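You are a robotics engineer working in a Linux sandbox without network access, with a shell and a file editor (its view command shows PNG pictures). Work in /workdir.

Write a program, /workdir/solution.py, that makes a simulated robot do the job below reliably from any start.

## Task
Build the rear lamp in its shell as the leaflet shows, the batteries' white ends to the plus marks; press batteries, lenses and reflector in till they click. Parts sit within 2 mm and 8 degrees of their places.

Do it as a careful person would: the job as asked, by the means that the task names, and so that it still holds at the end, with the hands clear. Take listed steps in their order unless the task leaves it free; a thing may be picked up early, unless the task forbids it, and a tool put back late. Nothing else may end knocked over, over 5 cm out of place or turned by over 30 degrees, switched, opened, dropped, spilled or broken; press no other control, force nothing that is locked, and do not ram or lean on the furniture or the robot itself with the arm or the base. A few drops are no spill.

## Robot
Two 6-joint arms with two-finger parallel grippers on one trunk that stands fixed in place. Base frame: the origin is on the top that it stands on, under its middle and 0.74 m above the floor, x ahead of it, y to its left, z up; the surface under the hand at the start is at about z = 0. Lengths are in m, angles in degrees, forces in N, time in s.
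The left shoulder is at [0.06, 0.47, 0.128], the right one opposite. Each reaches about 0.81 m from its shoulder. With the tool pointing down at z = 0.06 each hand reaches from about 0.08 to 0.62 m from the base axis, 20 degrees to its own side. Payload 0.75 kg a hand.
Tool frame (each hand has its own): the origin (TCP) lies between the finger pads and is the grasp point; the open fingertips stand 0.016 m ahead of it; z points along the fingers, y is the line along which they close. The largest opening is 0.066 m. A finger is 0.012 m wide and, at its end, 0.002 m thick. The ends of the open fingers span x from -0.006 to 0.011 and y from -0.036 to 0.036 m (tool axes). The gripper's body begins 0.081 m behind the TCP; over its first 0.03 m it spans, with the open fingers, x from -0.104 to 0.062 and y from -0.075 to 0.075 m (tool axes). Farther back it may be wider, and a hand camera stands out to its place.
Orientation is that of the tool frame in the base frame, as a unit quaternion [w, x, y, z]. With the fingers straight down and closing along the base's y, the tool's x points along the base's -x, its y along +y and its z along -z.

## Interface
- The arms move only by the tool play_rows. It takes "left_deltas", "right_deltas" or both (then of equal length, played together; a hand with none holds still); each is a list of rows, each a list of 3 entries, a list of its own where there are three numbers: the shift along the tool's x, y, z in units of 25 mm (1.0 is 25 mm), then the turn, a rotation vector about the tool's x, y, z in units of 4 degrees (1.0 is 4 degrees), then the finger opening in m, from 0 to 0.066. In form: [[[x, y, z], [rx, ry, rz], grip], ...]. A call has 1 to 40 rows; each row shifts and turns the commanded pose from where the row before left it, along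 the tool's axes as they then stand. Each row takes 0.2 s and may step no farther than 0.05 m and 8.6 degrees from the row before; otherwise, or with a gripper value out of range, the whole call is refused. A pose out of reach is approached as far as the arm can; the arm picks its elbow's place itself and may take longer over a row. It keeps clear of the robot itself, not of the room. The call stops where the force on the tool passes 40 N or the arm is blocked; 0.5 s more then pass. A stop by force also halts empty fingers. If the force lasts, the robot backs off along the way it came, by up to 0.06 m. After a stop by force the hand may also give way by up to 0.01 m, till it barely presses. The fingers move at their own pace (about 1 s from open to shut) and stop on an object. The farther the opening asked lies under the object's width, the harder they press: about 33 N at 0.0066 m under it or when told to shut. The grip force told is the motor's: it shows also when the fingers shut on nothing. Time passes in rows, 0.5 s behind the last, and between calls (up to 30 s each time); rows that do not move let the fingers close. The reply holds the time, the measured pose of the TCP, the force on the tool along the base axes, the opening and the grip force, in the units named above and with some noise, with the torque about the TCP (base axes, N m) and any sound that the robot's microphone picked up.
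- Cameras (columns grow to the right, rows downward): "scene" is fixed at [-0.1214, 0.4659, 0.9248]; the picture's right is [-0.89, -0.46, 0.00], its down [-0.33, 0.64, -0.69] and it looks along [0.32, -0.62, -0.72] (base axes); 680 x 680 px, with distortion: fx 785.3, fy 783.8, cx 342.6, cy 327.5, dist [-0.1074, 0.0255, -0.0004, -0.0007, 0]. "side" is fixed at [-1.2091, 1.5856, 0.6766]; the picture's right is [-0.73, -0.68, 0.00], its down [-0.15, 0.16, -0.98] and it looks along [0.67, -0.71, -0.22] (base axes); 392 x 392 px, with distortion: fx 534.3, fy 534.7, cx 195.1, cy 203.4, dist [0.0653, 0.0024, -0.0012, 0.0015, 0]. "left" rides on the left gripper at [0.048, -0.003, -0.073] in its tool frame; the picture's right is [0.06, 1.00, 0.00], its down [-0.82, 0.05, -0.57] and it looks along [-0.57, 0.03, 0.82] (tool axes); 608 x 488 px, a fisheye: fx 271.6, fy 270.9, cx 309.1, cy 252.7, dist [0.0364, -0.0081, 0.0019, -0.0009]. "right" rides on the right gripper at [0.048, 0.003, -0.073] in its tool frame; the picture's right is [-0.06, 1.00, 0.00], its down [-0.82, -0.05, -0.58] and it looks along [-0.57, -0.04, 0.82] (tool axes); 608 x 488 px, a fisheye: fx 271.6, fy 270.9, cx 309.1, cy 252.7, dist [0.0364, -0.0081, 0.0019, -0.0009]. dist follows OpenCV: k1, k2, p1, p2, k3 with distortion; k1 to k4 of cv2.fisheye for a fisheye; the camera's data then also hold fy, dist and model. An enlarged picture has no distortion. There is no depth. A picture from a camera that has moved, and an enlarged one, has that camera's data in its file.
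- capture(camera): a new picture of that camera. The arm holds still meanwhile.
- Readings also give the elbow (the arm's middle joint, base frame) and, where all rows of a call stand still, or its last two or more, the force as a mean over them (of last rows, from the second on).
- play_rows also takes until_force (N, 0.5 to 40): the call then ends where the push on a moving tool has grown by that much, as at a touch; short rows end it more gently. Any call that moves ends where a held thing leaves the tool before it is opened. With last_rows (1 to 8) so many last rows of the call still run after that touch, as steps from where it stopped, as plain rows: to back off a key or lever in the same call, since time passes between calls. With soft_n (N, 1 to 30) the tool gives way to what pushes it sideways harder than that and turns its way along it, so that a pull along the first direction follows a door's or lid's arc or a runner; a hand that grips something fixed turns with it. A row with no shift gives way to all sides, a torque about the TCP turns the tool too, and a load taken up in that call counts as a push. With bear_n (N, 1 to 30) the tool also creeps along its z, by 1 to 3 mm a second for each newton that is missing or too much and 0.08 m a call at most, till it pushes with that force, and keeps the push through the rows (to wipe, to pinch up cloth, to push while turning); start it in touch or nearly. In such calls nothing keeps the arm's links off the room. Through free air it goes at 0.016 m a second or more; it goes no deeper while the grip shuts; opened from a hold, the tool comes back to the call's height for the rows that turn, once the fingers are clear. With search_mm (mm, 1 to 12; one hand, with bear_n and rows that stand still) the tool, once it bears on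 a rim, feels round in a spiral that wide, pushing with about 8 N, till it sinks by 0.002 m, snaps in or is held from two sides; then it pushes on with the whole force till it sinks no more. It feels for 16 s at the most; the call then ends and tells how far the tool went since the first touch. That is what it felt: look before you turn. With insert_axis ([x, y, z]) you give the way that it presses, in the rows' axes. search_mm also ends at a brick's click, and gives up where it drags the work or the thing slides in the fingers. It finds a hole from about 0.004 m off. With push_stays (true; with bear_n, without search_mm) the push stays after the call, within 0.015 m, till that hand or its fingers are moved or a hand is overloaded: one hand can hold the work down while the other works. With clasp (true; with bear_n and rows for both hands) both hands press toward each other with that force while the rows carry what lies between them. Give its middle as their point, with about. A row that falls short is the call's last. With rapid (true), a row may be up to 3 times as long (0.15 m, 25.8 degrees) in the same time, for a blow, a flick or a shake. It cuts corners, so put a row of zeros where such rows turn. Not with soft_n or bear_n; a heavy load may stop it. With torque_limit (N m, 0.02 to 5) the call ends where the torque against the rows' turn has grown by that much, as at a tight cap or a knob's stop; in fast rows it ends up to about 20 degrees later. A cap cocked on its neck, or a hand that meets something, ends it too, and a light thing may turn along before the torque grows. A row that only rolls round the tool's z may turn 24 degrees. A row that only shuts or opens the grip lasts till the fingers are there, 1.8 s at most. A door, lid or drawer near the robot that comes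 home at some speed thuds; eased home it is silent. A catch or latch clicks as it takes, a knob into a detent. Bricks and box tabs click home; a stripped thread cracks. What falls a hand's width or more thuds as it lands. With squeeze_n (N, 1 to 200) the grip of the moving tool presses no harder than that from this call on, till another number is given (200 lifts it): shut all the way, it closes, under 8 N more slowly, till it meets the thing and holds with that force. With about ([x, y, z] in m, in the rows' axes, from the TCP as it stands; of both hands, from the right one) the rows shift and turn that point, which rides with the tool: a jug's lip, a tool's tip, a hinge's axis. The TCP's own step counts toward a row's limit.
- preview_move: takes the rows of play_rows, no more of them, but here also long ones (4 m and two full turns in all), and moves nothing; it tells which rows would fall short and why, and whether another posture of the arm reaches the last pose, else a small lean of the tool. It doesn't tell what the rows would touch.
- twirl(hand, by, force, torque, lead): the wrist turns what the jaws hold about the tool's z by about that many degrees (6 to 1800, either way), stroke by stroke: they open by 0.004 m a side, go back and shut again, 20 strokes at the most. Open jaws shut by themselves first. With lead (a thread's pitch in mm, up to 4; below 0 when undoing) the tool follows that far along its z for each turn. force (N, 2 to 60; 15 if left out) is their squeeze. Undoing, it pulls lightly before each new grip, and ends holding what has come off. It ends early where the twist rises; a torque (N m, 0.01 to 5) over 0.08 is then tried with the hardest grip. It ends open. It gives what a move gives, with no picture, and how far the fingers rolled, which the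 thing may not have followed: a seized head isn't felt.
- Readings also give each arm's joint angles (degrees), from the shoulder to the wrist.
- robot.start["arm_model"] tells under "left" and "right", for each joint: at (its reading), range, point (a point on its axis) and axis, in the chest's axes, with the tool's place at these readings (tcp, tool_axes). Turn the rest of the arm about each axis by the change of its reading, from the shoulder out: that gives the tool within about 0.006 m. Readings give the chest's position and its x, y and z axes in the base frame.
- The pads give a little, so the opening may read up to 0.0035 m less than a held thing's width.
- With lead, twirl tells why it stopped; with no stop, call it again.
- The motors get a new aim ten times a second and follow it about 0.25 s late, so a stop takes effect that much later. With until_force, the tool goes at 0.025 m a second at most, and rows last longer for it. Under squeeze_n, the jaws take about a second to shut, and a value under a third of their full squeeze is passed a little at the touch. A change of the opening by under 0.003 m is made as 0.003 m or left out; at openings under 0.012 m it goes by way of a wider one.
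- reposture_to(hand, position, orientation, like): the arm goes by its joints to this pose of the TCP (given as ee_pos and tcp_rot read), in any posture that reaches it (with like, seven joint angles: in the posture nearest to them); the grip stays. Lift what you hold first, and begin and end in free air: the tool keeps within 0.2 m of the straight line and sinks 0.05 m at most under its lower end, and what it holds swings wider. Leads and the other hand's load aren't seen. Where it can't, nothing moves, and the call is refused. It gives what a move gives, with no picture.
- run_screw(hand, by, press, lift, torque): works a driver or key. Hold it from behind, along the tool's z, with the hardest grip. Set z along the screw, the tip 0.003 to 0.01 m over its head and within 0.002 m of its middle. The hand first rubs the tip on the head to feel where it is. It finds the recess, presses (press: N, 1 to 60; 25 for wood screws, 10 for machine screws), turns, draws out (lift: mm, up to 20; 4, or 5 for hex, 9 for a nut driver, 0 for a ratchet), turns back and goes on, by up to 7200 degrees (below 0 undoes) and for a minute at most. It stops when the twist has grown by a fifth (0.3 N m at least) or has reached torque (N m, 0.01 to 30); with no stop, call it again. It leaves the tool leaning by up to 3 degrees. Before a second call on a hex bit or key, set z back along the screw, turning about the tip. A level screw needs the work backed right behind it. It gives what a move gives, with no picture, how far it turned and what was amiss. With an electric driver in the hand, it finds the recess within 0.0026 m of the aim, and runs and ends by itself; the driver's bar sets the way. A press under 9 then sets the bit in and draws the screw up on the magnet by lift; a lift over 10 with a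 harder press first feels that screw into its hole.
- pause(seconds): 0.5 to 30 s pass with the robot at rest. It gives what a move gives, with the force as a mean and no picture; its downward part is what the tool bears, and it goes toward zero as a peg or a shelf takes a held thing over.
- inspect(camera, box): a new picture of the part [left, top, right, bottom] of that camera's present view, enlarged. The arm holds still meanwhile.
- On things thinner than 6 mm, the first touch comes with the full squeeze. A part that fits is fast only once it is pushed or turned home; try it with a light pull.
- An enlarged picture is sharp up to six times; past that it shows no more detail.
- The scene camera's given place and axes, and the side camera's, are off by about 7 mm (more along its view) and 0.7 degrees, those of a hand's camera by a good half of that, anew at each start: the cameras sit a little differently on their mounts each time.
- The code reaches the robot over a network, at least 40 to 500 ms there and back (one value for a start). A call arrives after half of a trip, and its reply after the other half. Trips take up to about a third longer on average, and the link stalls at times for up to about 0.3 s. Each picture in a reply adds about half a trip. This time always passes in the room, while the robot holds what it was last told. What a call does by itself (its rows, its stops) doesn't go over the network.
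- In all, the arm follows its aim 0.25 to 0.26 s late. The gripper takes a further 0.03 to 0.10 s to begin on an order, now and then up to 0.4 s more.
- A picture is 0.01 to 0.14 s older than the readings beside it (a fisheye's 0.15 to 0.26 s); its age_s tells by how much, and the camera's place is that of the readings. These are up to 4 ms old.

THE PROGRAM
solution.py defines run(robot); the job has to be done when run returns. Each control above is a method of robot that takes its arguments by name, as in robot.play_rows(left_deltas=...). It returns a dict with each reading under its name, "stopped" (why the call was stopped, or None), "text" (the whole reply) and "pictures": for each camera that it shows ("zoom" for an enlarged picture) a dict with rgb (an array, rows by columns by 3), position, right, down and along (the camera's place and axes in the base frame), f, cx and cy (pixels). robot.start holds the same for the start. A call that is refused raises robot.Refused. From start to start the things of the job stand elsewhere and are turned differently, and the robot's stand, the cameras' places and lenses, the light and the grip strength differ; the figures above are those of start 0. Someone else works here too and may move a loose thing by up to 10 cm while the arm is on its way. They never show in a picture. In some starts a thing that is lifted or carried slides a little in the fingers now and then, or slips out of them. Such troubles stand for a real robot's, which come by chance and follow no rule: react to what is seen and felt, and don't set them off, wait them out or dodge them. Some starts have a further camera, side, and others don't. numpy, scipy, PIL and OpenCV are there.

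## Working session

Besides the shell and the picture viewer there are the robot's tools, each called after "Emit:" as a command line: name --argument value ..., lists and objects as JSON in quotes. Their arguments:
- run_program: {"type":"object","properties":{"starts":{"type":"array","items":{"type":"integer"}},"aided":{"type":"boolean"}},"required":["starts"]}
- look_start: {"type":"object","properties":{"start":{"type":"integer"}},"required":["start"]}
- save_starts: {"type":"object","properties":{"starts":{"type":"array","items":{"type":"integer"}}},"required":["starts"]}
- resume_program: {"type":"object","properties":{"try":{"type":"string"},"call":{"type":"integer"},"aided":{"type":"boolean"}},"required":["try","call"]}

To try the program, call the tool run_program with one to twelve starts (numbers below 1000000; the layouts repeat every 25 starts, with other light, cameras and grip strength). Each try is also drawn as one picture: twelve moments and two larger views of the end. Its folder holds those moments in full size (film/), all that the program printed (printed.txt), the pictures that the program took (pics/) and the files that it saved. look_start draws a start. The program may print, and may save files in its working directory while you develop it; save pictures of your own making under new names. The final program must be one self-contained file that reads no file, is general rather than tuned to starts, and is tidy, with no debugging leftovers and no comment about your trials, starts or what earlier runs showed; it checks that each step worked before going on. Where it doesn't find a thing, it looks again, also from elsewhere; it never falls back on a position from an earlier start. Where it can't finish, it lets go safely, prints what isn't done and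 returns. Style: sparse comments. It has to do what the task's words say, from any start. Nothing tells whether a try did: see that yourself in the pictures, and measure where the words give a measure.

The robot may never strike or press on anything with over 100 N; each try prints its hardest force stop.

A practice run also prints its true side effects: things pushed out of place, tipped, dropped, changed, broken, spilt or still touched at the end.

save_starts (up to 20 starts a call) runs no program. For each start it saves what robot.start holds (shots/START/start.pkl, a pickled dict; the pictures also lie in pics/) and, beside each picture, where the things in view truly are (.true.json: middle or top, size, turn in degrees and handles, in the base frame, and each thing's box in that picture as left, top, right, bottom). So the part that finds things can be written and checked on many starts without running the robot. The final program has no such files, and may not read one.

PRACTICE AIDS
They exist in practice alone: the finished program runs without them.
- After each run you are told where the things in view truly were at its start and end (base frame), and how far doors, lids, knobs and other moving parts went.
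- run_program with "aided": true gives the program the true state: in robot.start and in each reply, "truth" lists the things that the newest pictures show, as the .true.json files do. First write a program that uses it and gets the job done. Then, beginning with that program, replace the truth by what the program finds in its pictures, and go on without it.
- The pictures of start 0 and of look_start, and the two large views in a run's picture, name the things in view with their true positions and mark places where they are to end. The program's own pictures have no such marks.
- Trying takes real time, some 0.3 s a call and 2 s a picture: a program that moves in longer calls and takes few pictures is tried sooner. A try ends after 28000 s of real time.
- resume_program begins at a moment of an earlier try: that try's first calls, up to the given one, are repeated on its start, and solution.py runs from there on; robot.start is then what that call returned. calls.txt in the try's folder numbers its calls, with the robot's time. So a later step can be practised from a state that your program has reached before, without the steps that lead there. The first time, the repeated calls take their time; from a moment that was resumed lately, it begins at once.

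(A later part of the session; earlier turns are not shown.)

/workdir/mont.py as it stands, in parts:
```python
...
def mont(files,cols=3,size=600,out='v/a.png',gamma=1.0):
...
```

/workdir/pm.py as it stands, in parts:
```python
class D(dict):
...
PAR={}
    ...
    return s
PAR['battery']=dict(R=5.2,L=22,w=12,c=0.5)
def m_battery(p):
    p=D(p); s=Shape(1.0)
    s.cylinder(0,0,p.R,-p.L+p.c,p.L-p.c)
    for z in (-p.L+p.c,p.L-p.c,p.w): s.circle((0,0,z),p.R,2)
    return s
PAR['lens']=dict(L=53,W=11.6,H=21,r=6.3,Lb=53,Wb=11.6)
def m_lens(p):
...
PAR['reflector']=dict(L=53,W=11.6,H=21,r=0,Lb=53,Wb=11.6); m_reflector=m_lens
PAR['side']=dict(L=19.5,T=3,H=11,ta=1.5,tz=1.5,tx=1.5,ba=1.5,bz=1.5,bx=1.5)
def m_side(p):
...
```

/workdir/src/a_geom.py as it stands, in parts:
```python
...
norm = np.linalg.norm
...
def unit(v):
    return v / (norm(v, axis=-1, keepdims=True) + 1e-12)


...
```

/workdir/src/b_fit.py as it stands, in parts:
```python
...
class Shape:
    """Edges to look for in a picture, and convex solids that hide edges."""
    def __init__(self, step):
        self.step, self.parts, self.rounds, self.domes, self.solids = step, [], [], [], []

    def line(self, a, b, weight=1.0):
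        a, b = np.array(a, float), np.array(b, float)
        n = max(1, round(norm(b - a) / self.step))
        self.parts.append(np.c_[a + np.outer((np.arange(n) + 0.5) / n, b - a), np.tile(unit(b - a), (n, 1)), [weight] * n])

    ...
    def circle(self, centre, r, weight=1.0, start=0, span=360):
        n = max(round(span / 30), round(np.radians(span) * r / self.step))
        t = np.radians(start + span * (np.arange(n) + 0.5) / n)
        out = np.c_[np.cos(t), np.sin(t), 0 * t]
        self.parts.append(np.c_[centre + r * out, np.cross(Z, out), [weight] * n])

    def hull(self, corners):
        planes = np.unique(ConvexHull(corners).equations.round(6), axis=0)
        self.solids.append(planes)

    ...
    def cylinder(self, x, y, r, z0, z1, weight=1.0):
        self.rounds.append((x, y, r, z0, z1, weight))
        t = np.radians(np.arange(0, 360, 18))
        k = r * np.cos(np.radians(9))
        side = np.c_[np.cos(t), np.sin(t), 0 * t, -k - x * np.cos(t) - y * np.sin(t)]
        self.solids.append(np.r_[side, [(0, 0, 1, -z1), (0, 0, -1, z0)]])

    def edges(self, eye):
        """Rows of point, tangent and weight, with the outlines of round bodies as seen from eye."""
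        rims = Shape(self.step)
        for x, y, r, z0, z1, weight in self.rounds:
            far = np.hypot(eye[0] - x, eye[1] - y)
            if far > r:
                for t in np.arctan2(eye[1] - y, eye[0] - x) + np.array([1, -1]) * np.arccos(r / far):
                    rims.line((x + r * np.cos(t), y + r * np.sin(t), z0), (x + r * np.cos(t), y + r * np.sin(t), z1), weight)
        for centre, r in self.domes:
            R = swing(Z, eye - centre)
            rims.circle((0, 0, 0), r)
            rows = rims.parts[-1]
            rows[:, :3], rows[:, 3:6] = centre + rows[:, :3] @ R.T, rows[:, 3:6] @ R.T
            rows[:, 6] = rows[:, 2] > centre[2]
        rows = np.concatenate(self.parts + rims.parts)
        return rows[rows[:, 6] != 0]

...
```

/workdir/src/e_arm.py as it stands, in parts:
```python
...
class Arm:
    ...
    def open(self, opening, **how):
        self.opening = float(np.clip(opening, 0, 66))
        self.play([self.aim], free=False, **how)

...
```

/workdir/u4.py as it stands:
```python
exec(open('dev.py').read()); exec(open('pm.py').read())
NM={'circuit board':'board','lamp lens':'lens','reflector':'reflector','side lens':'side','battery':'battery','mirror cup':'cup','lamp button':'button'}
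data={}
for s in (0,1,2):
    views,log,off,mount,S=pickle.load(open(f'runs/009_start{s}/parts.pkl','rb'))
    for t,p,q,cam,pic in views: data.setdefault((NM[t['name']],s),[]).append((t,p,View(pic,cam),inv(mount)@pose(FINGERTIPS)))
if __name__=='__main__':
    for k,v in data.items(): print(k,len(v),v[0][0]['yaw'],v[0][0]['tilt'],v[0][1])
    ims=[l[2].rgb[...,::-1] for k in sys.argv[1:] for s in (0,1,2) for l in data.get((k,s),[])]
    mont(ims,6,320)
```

View /workdir/v/a.png

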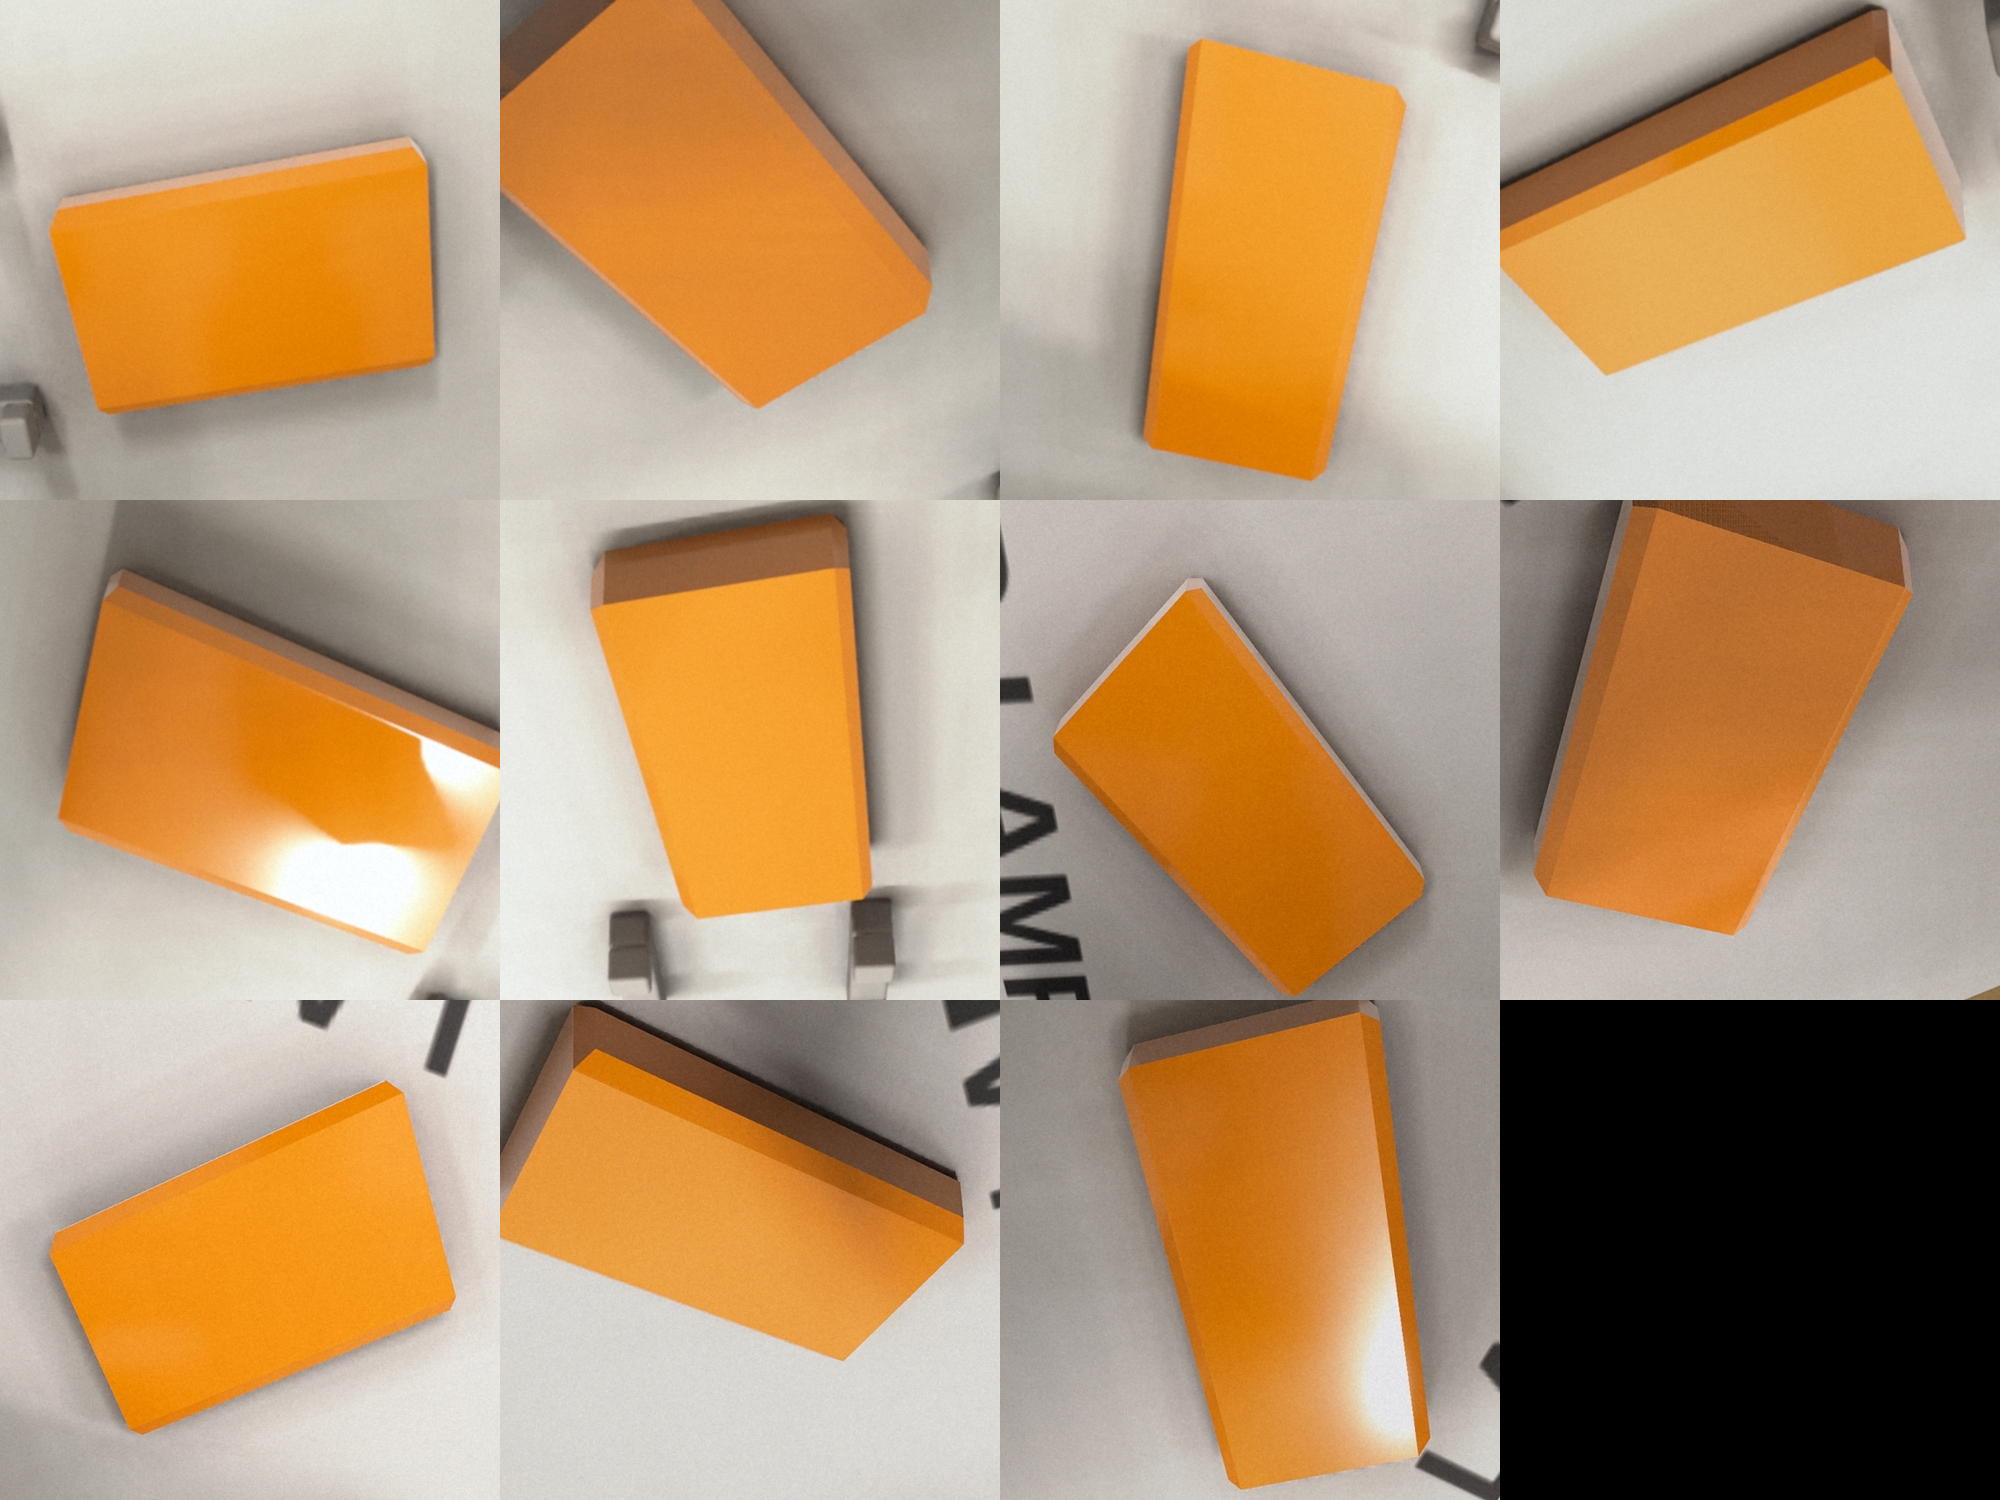

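```bash
cd /workdir; python3 - <<'E'
exec(open('u4.py').read().split("if __name__")[0])
ims=[]
for k,s,i in [('lens',0,1),('lens',0,3),('lens',1,1),('lens',1,3),('lens',2,1),('lens',2,3),('reflector',0,1),('reflector',0,3),('reflector',1,1),('reflector',1,3),('reflector',2,1),('reflector',2,2)]:
    ims.append(data[k,s][i][2].rgb[...,::-1])
mont(ims,4,500,gamma=0.8)
E
```

```text
(no output)
```

View /workdir/v/a.png

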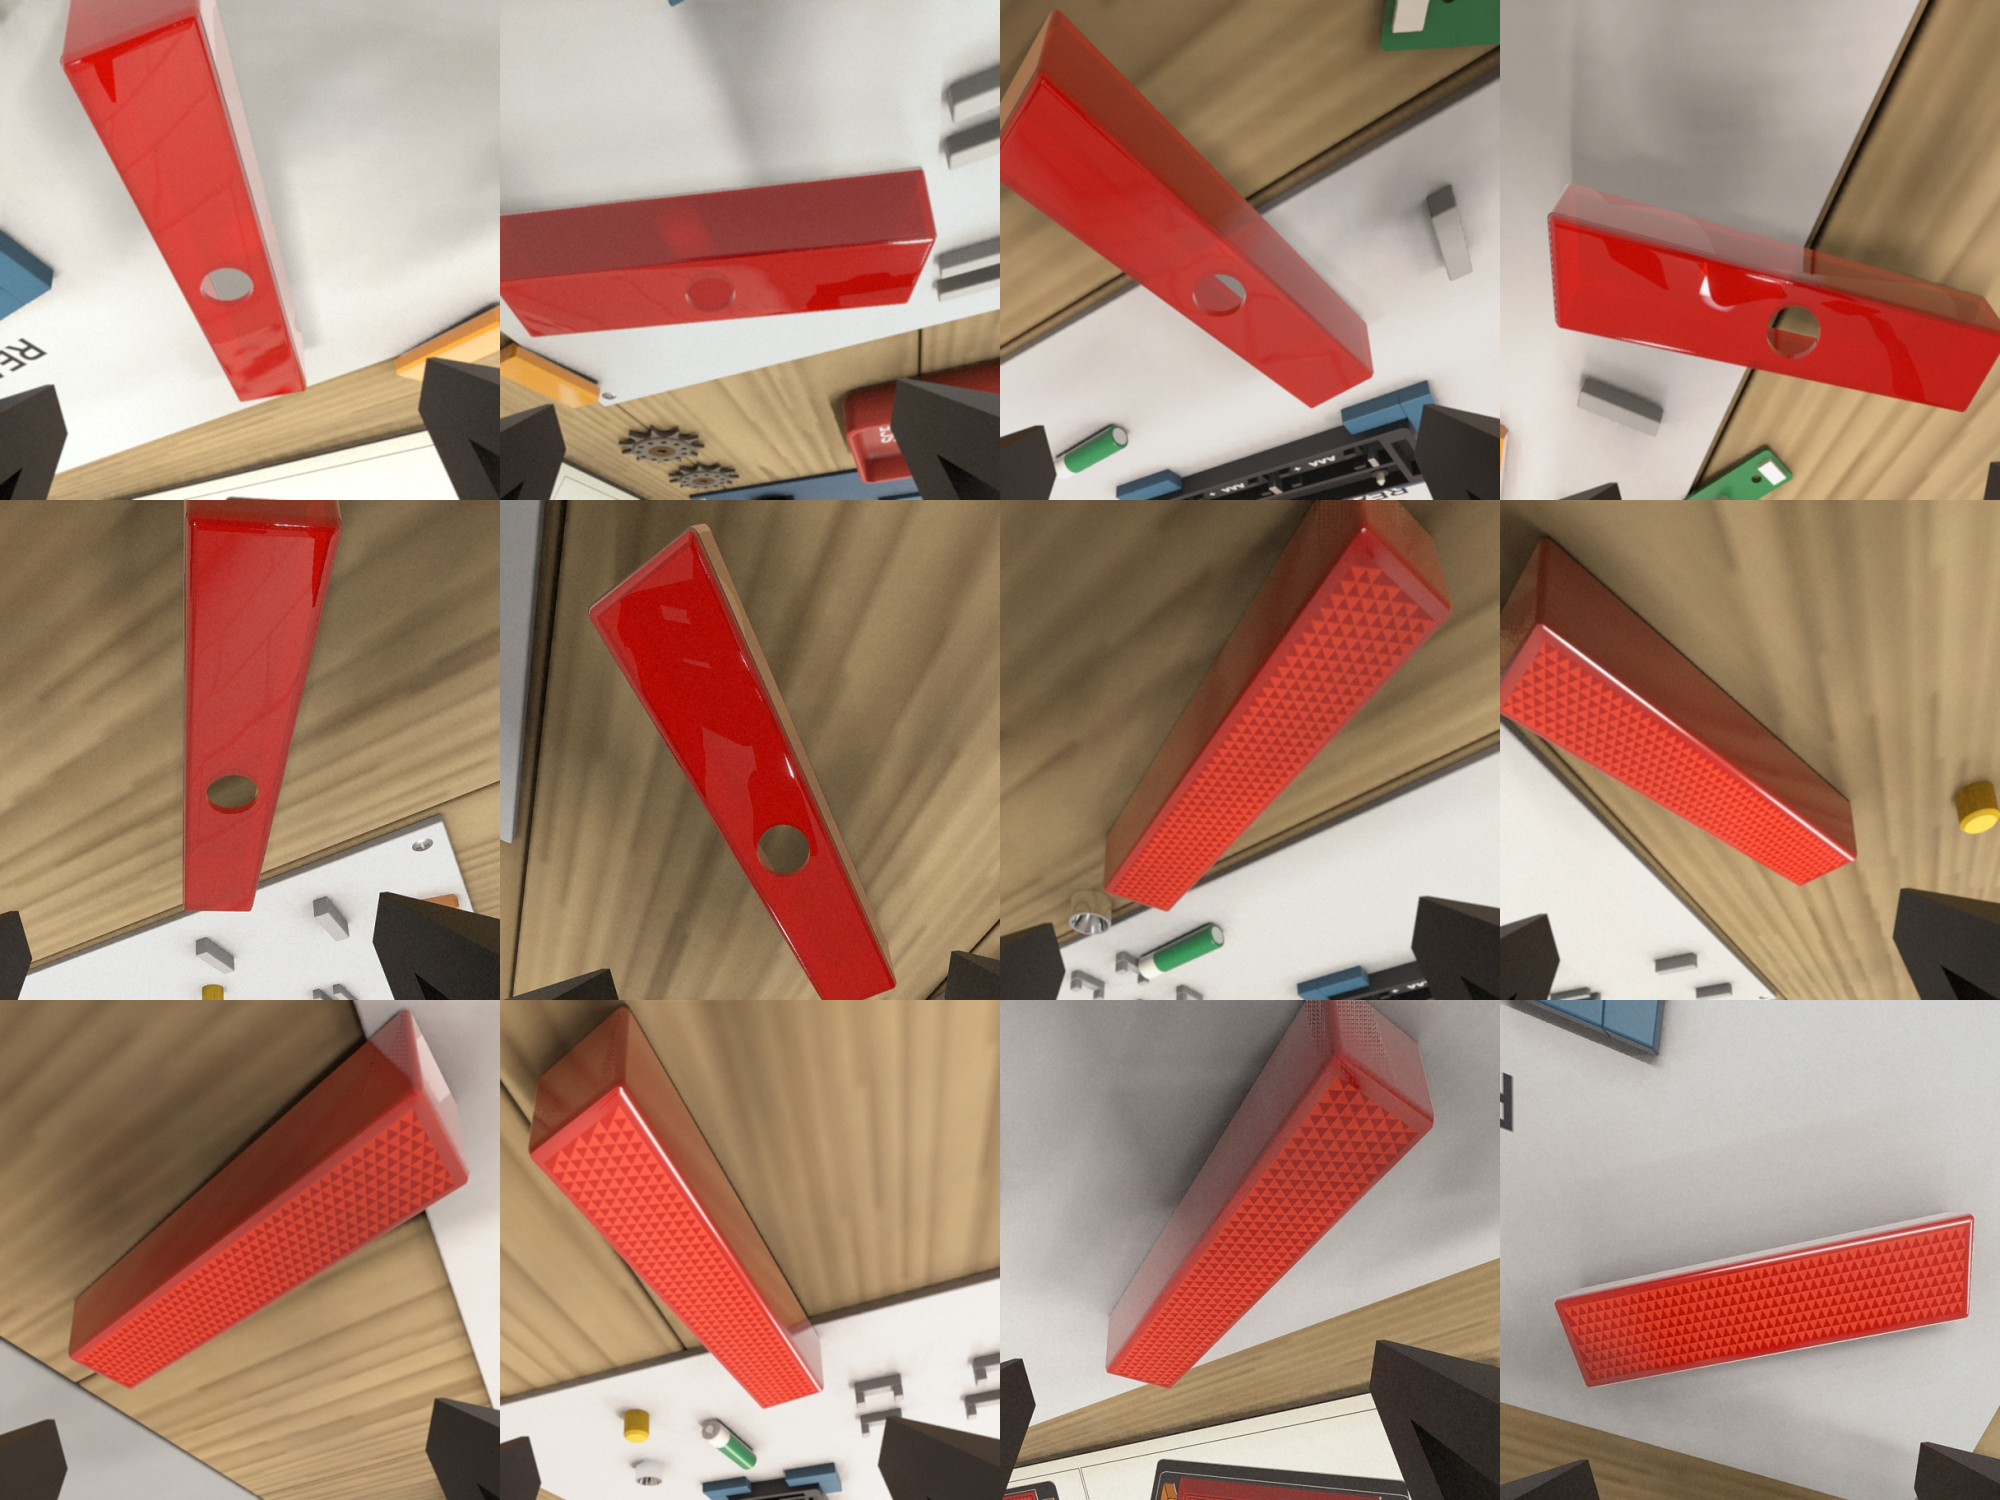

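```bash
cd /workdir; python3 - <<'E'
s=open('/workdir/src/b_fit.py').read()
s=s.replace("self.step, self.parts, self.rounds, self.domes, self.solids","self.step, self.parts, self.rods, self.domes, self.solids")
s=s.replace("        self.rounds.append((x, y, r, z0, z1, weight))\n","        self.rods.append((np.array([x, y, z0]), np.array([x, y, z1]), r, weight))\n")
i=s.index("        for x, y, r, z0, z1, weight in self.rounds:"); j=s.index("        for centre, r in self.domes:")
s=s[:i]+'''        for a, b, r, weight in self.rods:
            side = np.cross(unit(b - a), eye - a)
            sine = r / max(norm(side), r)
            for k in (-1, 1):
                out = r * (k * np.sqrt(1 - sine ** 2) * unit(side) + sine * np.cross(unit(side), unit(b - a)))
                rims.line(a + out, b + out, weight)
'''+s[j:]
open('/workdir/src/b_fit.py','w').write(s)
s=open('pm.py').read()
i=s.index("PAR['lens']"); j=s.index("PAR['side']")
s=s[:i]+'''PAR['lens']=dict(L=54.7,W=11.85,H=22,r=6.6,f=1.0,Lb=54.7,Wb=11.85)
def m_lens(p):
    p=D(p); s=Shape(2)
    top=np.array([(i*(p.L-p.f),j*(p.W-p.f),p.H-p.f) for i,j in ((1,1),(-1,1),(-1,-1),(1,-1))])
    foot=top*[1,1,0]
    for a,b in list(zip(top,np.roll(top,1,0)))+list(zip(top,foot)): s.rods.append((a,b,p.f,1))
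    for k in (-1,1):
        s.line((-p.L+p.f,k*p.Wb,0),(p.L-p.f,k*p.Wb,0)); s.line((k*p.Lb,-p.W+p.f,0),(k*p.Lb,p.W-p.f,0))
    ball=unit(np.array([(x,y,z) for x in (-1,0,1) for y in (-1,0,1) for z in (0,1)],float))*(p.f-0.0)
    s.hull(np.r_[(top[:,None]+ball).reshape(-1,3),(foot[:,None]+ball*[1,1,0]*0.9).reshape(-1,3)])
    if p.r: s.circle((0,0,p.H),p.r,2)
    return s
PAR['reflector']=dict(PAR['lens'],r=0); m_reflector=m_lens
'''+s[j:]
s=s.replace("dict(R=5.2,L=22,w=12,c=0.5)","dict(R=5.15,L=21.7,w=11.7,L2=21.7,n=2)").replace("s.cylinder(0,0,p.R,-p.L+p.c,p.L-p.c)","s.cylinder(0,0,p.R,-p.L,p.L2)").replace("(-p.L+p.c,p.L-p.c,p.w)","(-p.L,p.L2,p.w)").replace(",L2=21.7,n=2",",L2=21.7")
open('pm.py','w').write(s)
E
sed -i 's/iters=7/iters=12/' u5.py; (python3 u5.py lens battery > o1.txt 2>&1 &  python3 u5.py reflector > o2.txt 2>&1; wait); cat o1.txt o2.txt
```

```text
lens scores [0.81 0.71 0.66 0.76 0.75 0.79 0.79 0.55 0.74 0.63 0.69 0.71 0.69 0.73 0.79] dev [0.58 0.47 0.84 0.43 0.27 0.28]
L=54.46(0.10), W=11.77(0.03), H=21.30(0.13), r=6.57(0.02), f=2.03(0.08), Lb=53.77(1.41), Wb=11.76(0.04)
    [  0.37  -0.3  -11.51] [-0.  0.  1.]
    [  1.82  -1.64 -11.72] [-0.07  0.01  1.  ]
    [ 1.19  2.03 -9.9 ] [ 0.   -0.01  1.  ]
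battery scores [0.71 0.68 0.66 0.76 0.7  0.74 0.71 0.68 0.57 0.77 0.68 0.73 0.69 0.58 0.71 0.67] dev [0.54 0.4  0.29 0.26 0.35 0.  ]
R=5.15(0.01), L=21.46(0.78), w=11.70(0.78), L2=21.51(0.78)
    [-0.54 -0.19 -2.48] [ 0.01 -1.    0.01]
    [-0.03 -0.07 -0.87] [ 0.14 -0.99  0.01]
    [-1.08  0.98 -1.97] [-0.01 -1.    0.01]
reflector scores [0.8  0.59 0.75 0.78 0.8  0.76 0.79 0.65 0.81 0.79 0.79 0.87 0.77 0.86 0.87 0.94] dev [0.52 0.4  0.51 0.24 0.21 0.18]
L=54.27(0.10), W=11.52(0.02), H=21.02(0.11), f=0.73(0.11), Lb=54.33(0.10), Wb=11.81(0.04)
    [ -0.14  -0.08 -11.48] [-0.    0.01  1.  ]
    [ -0.23   1.84 -11.76] [-0.   -0.04  1.  ]
    [  0.9   -1.46 -11.63] [0. 0. 1.]
```

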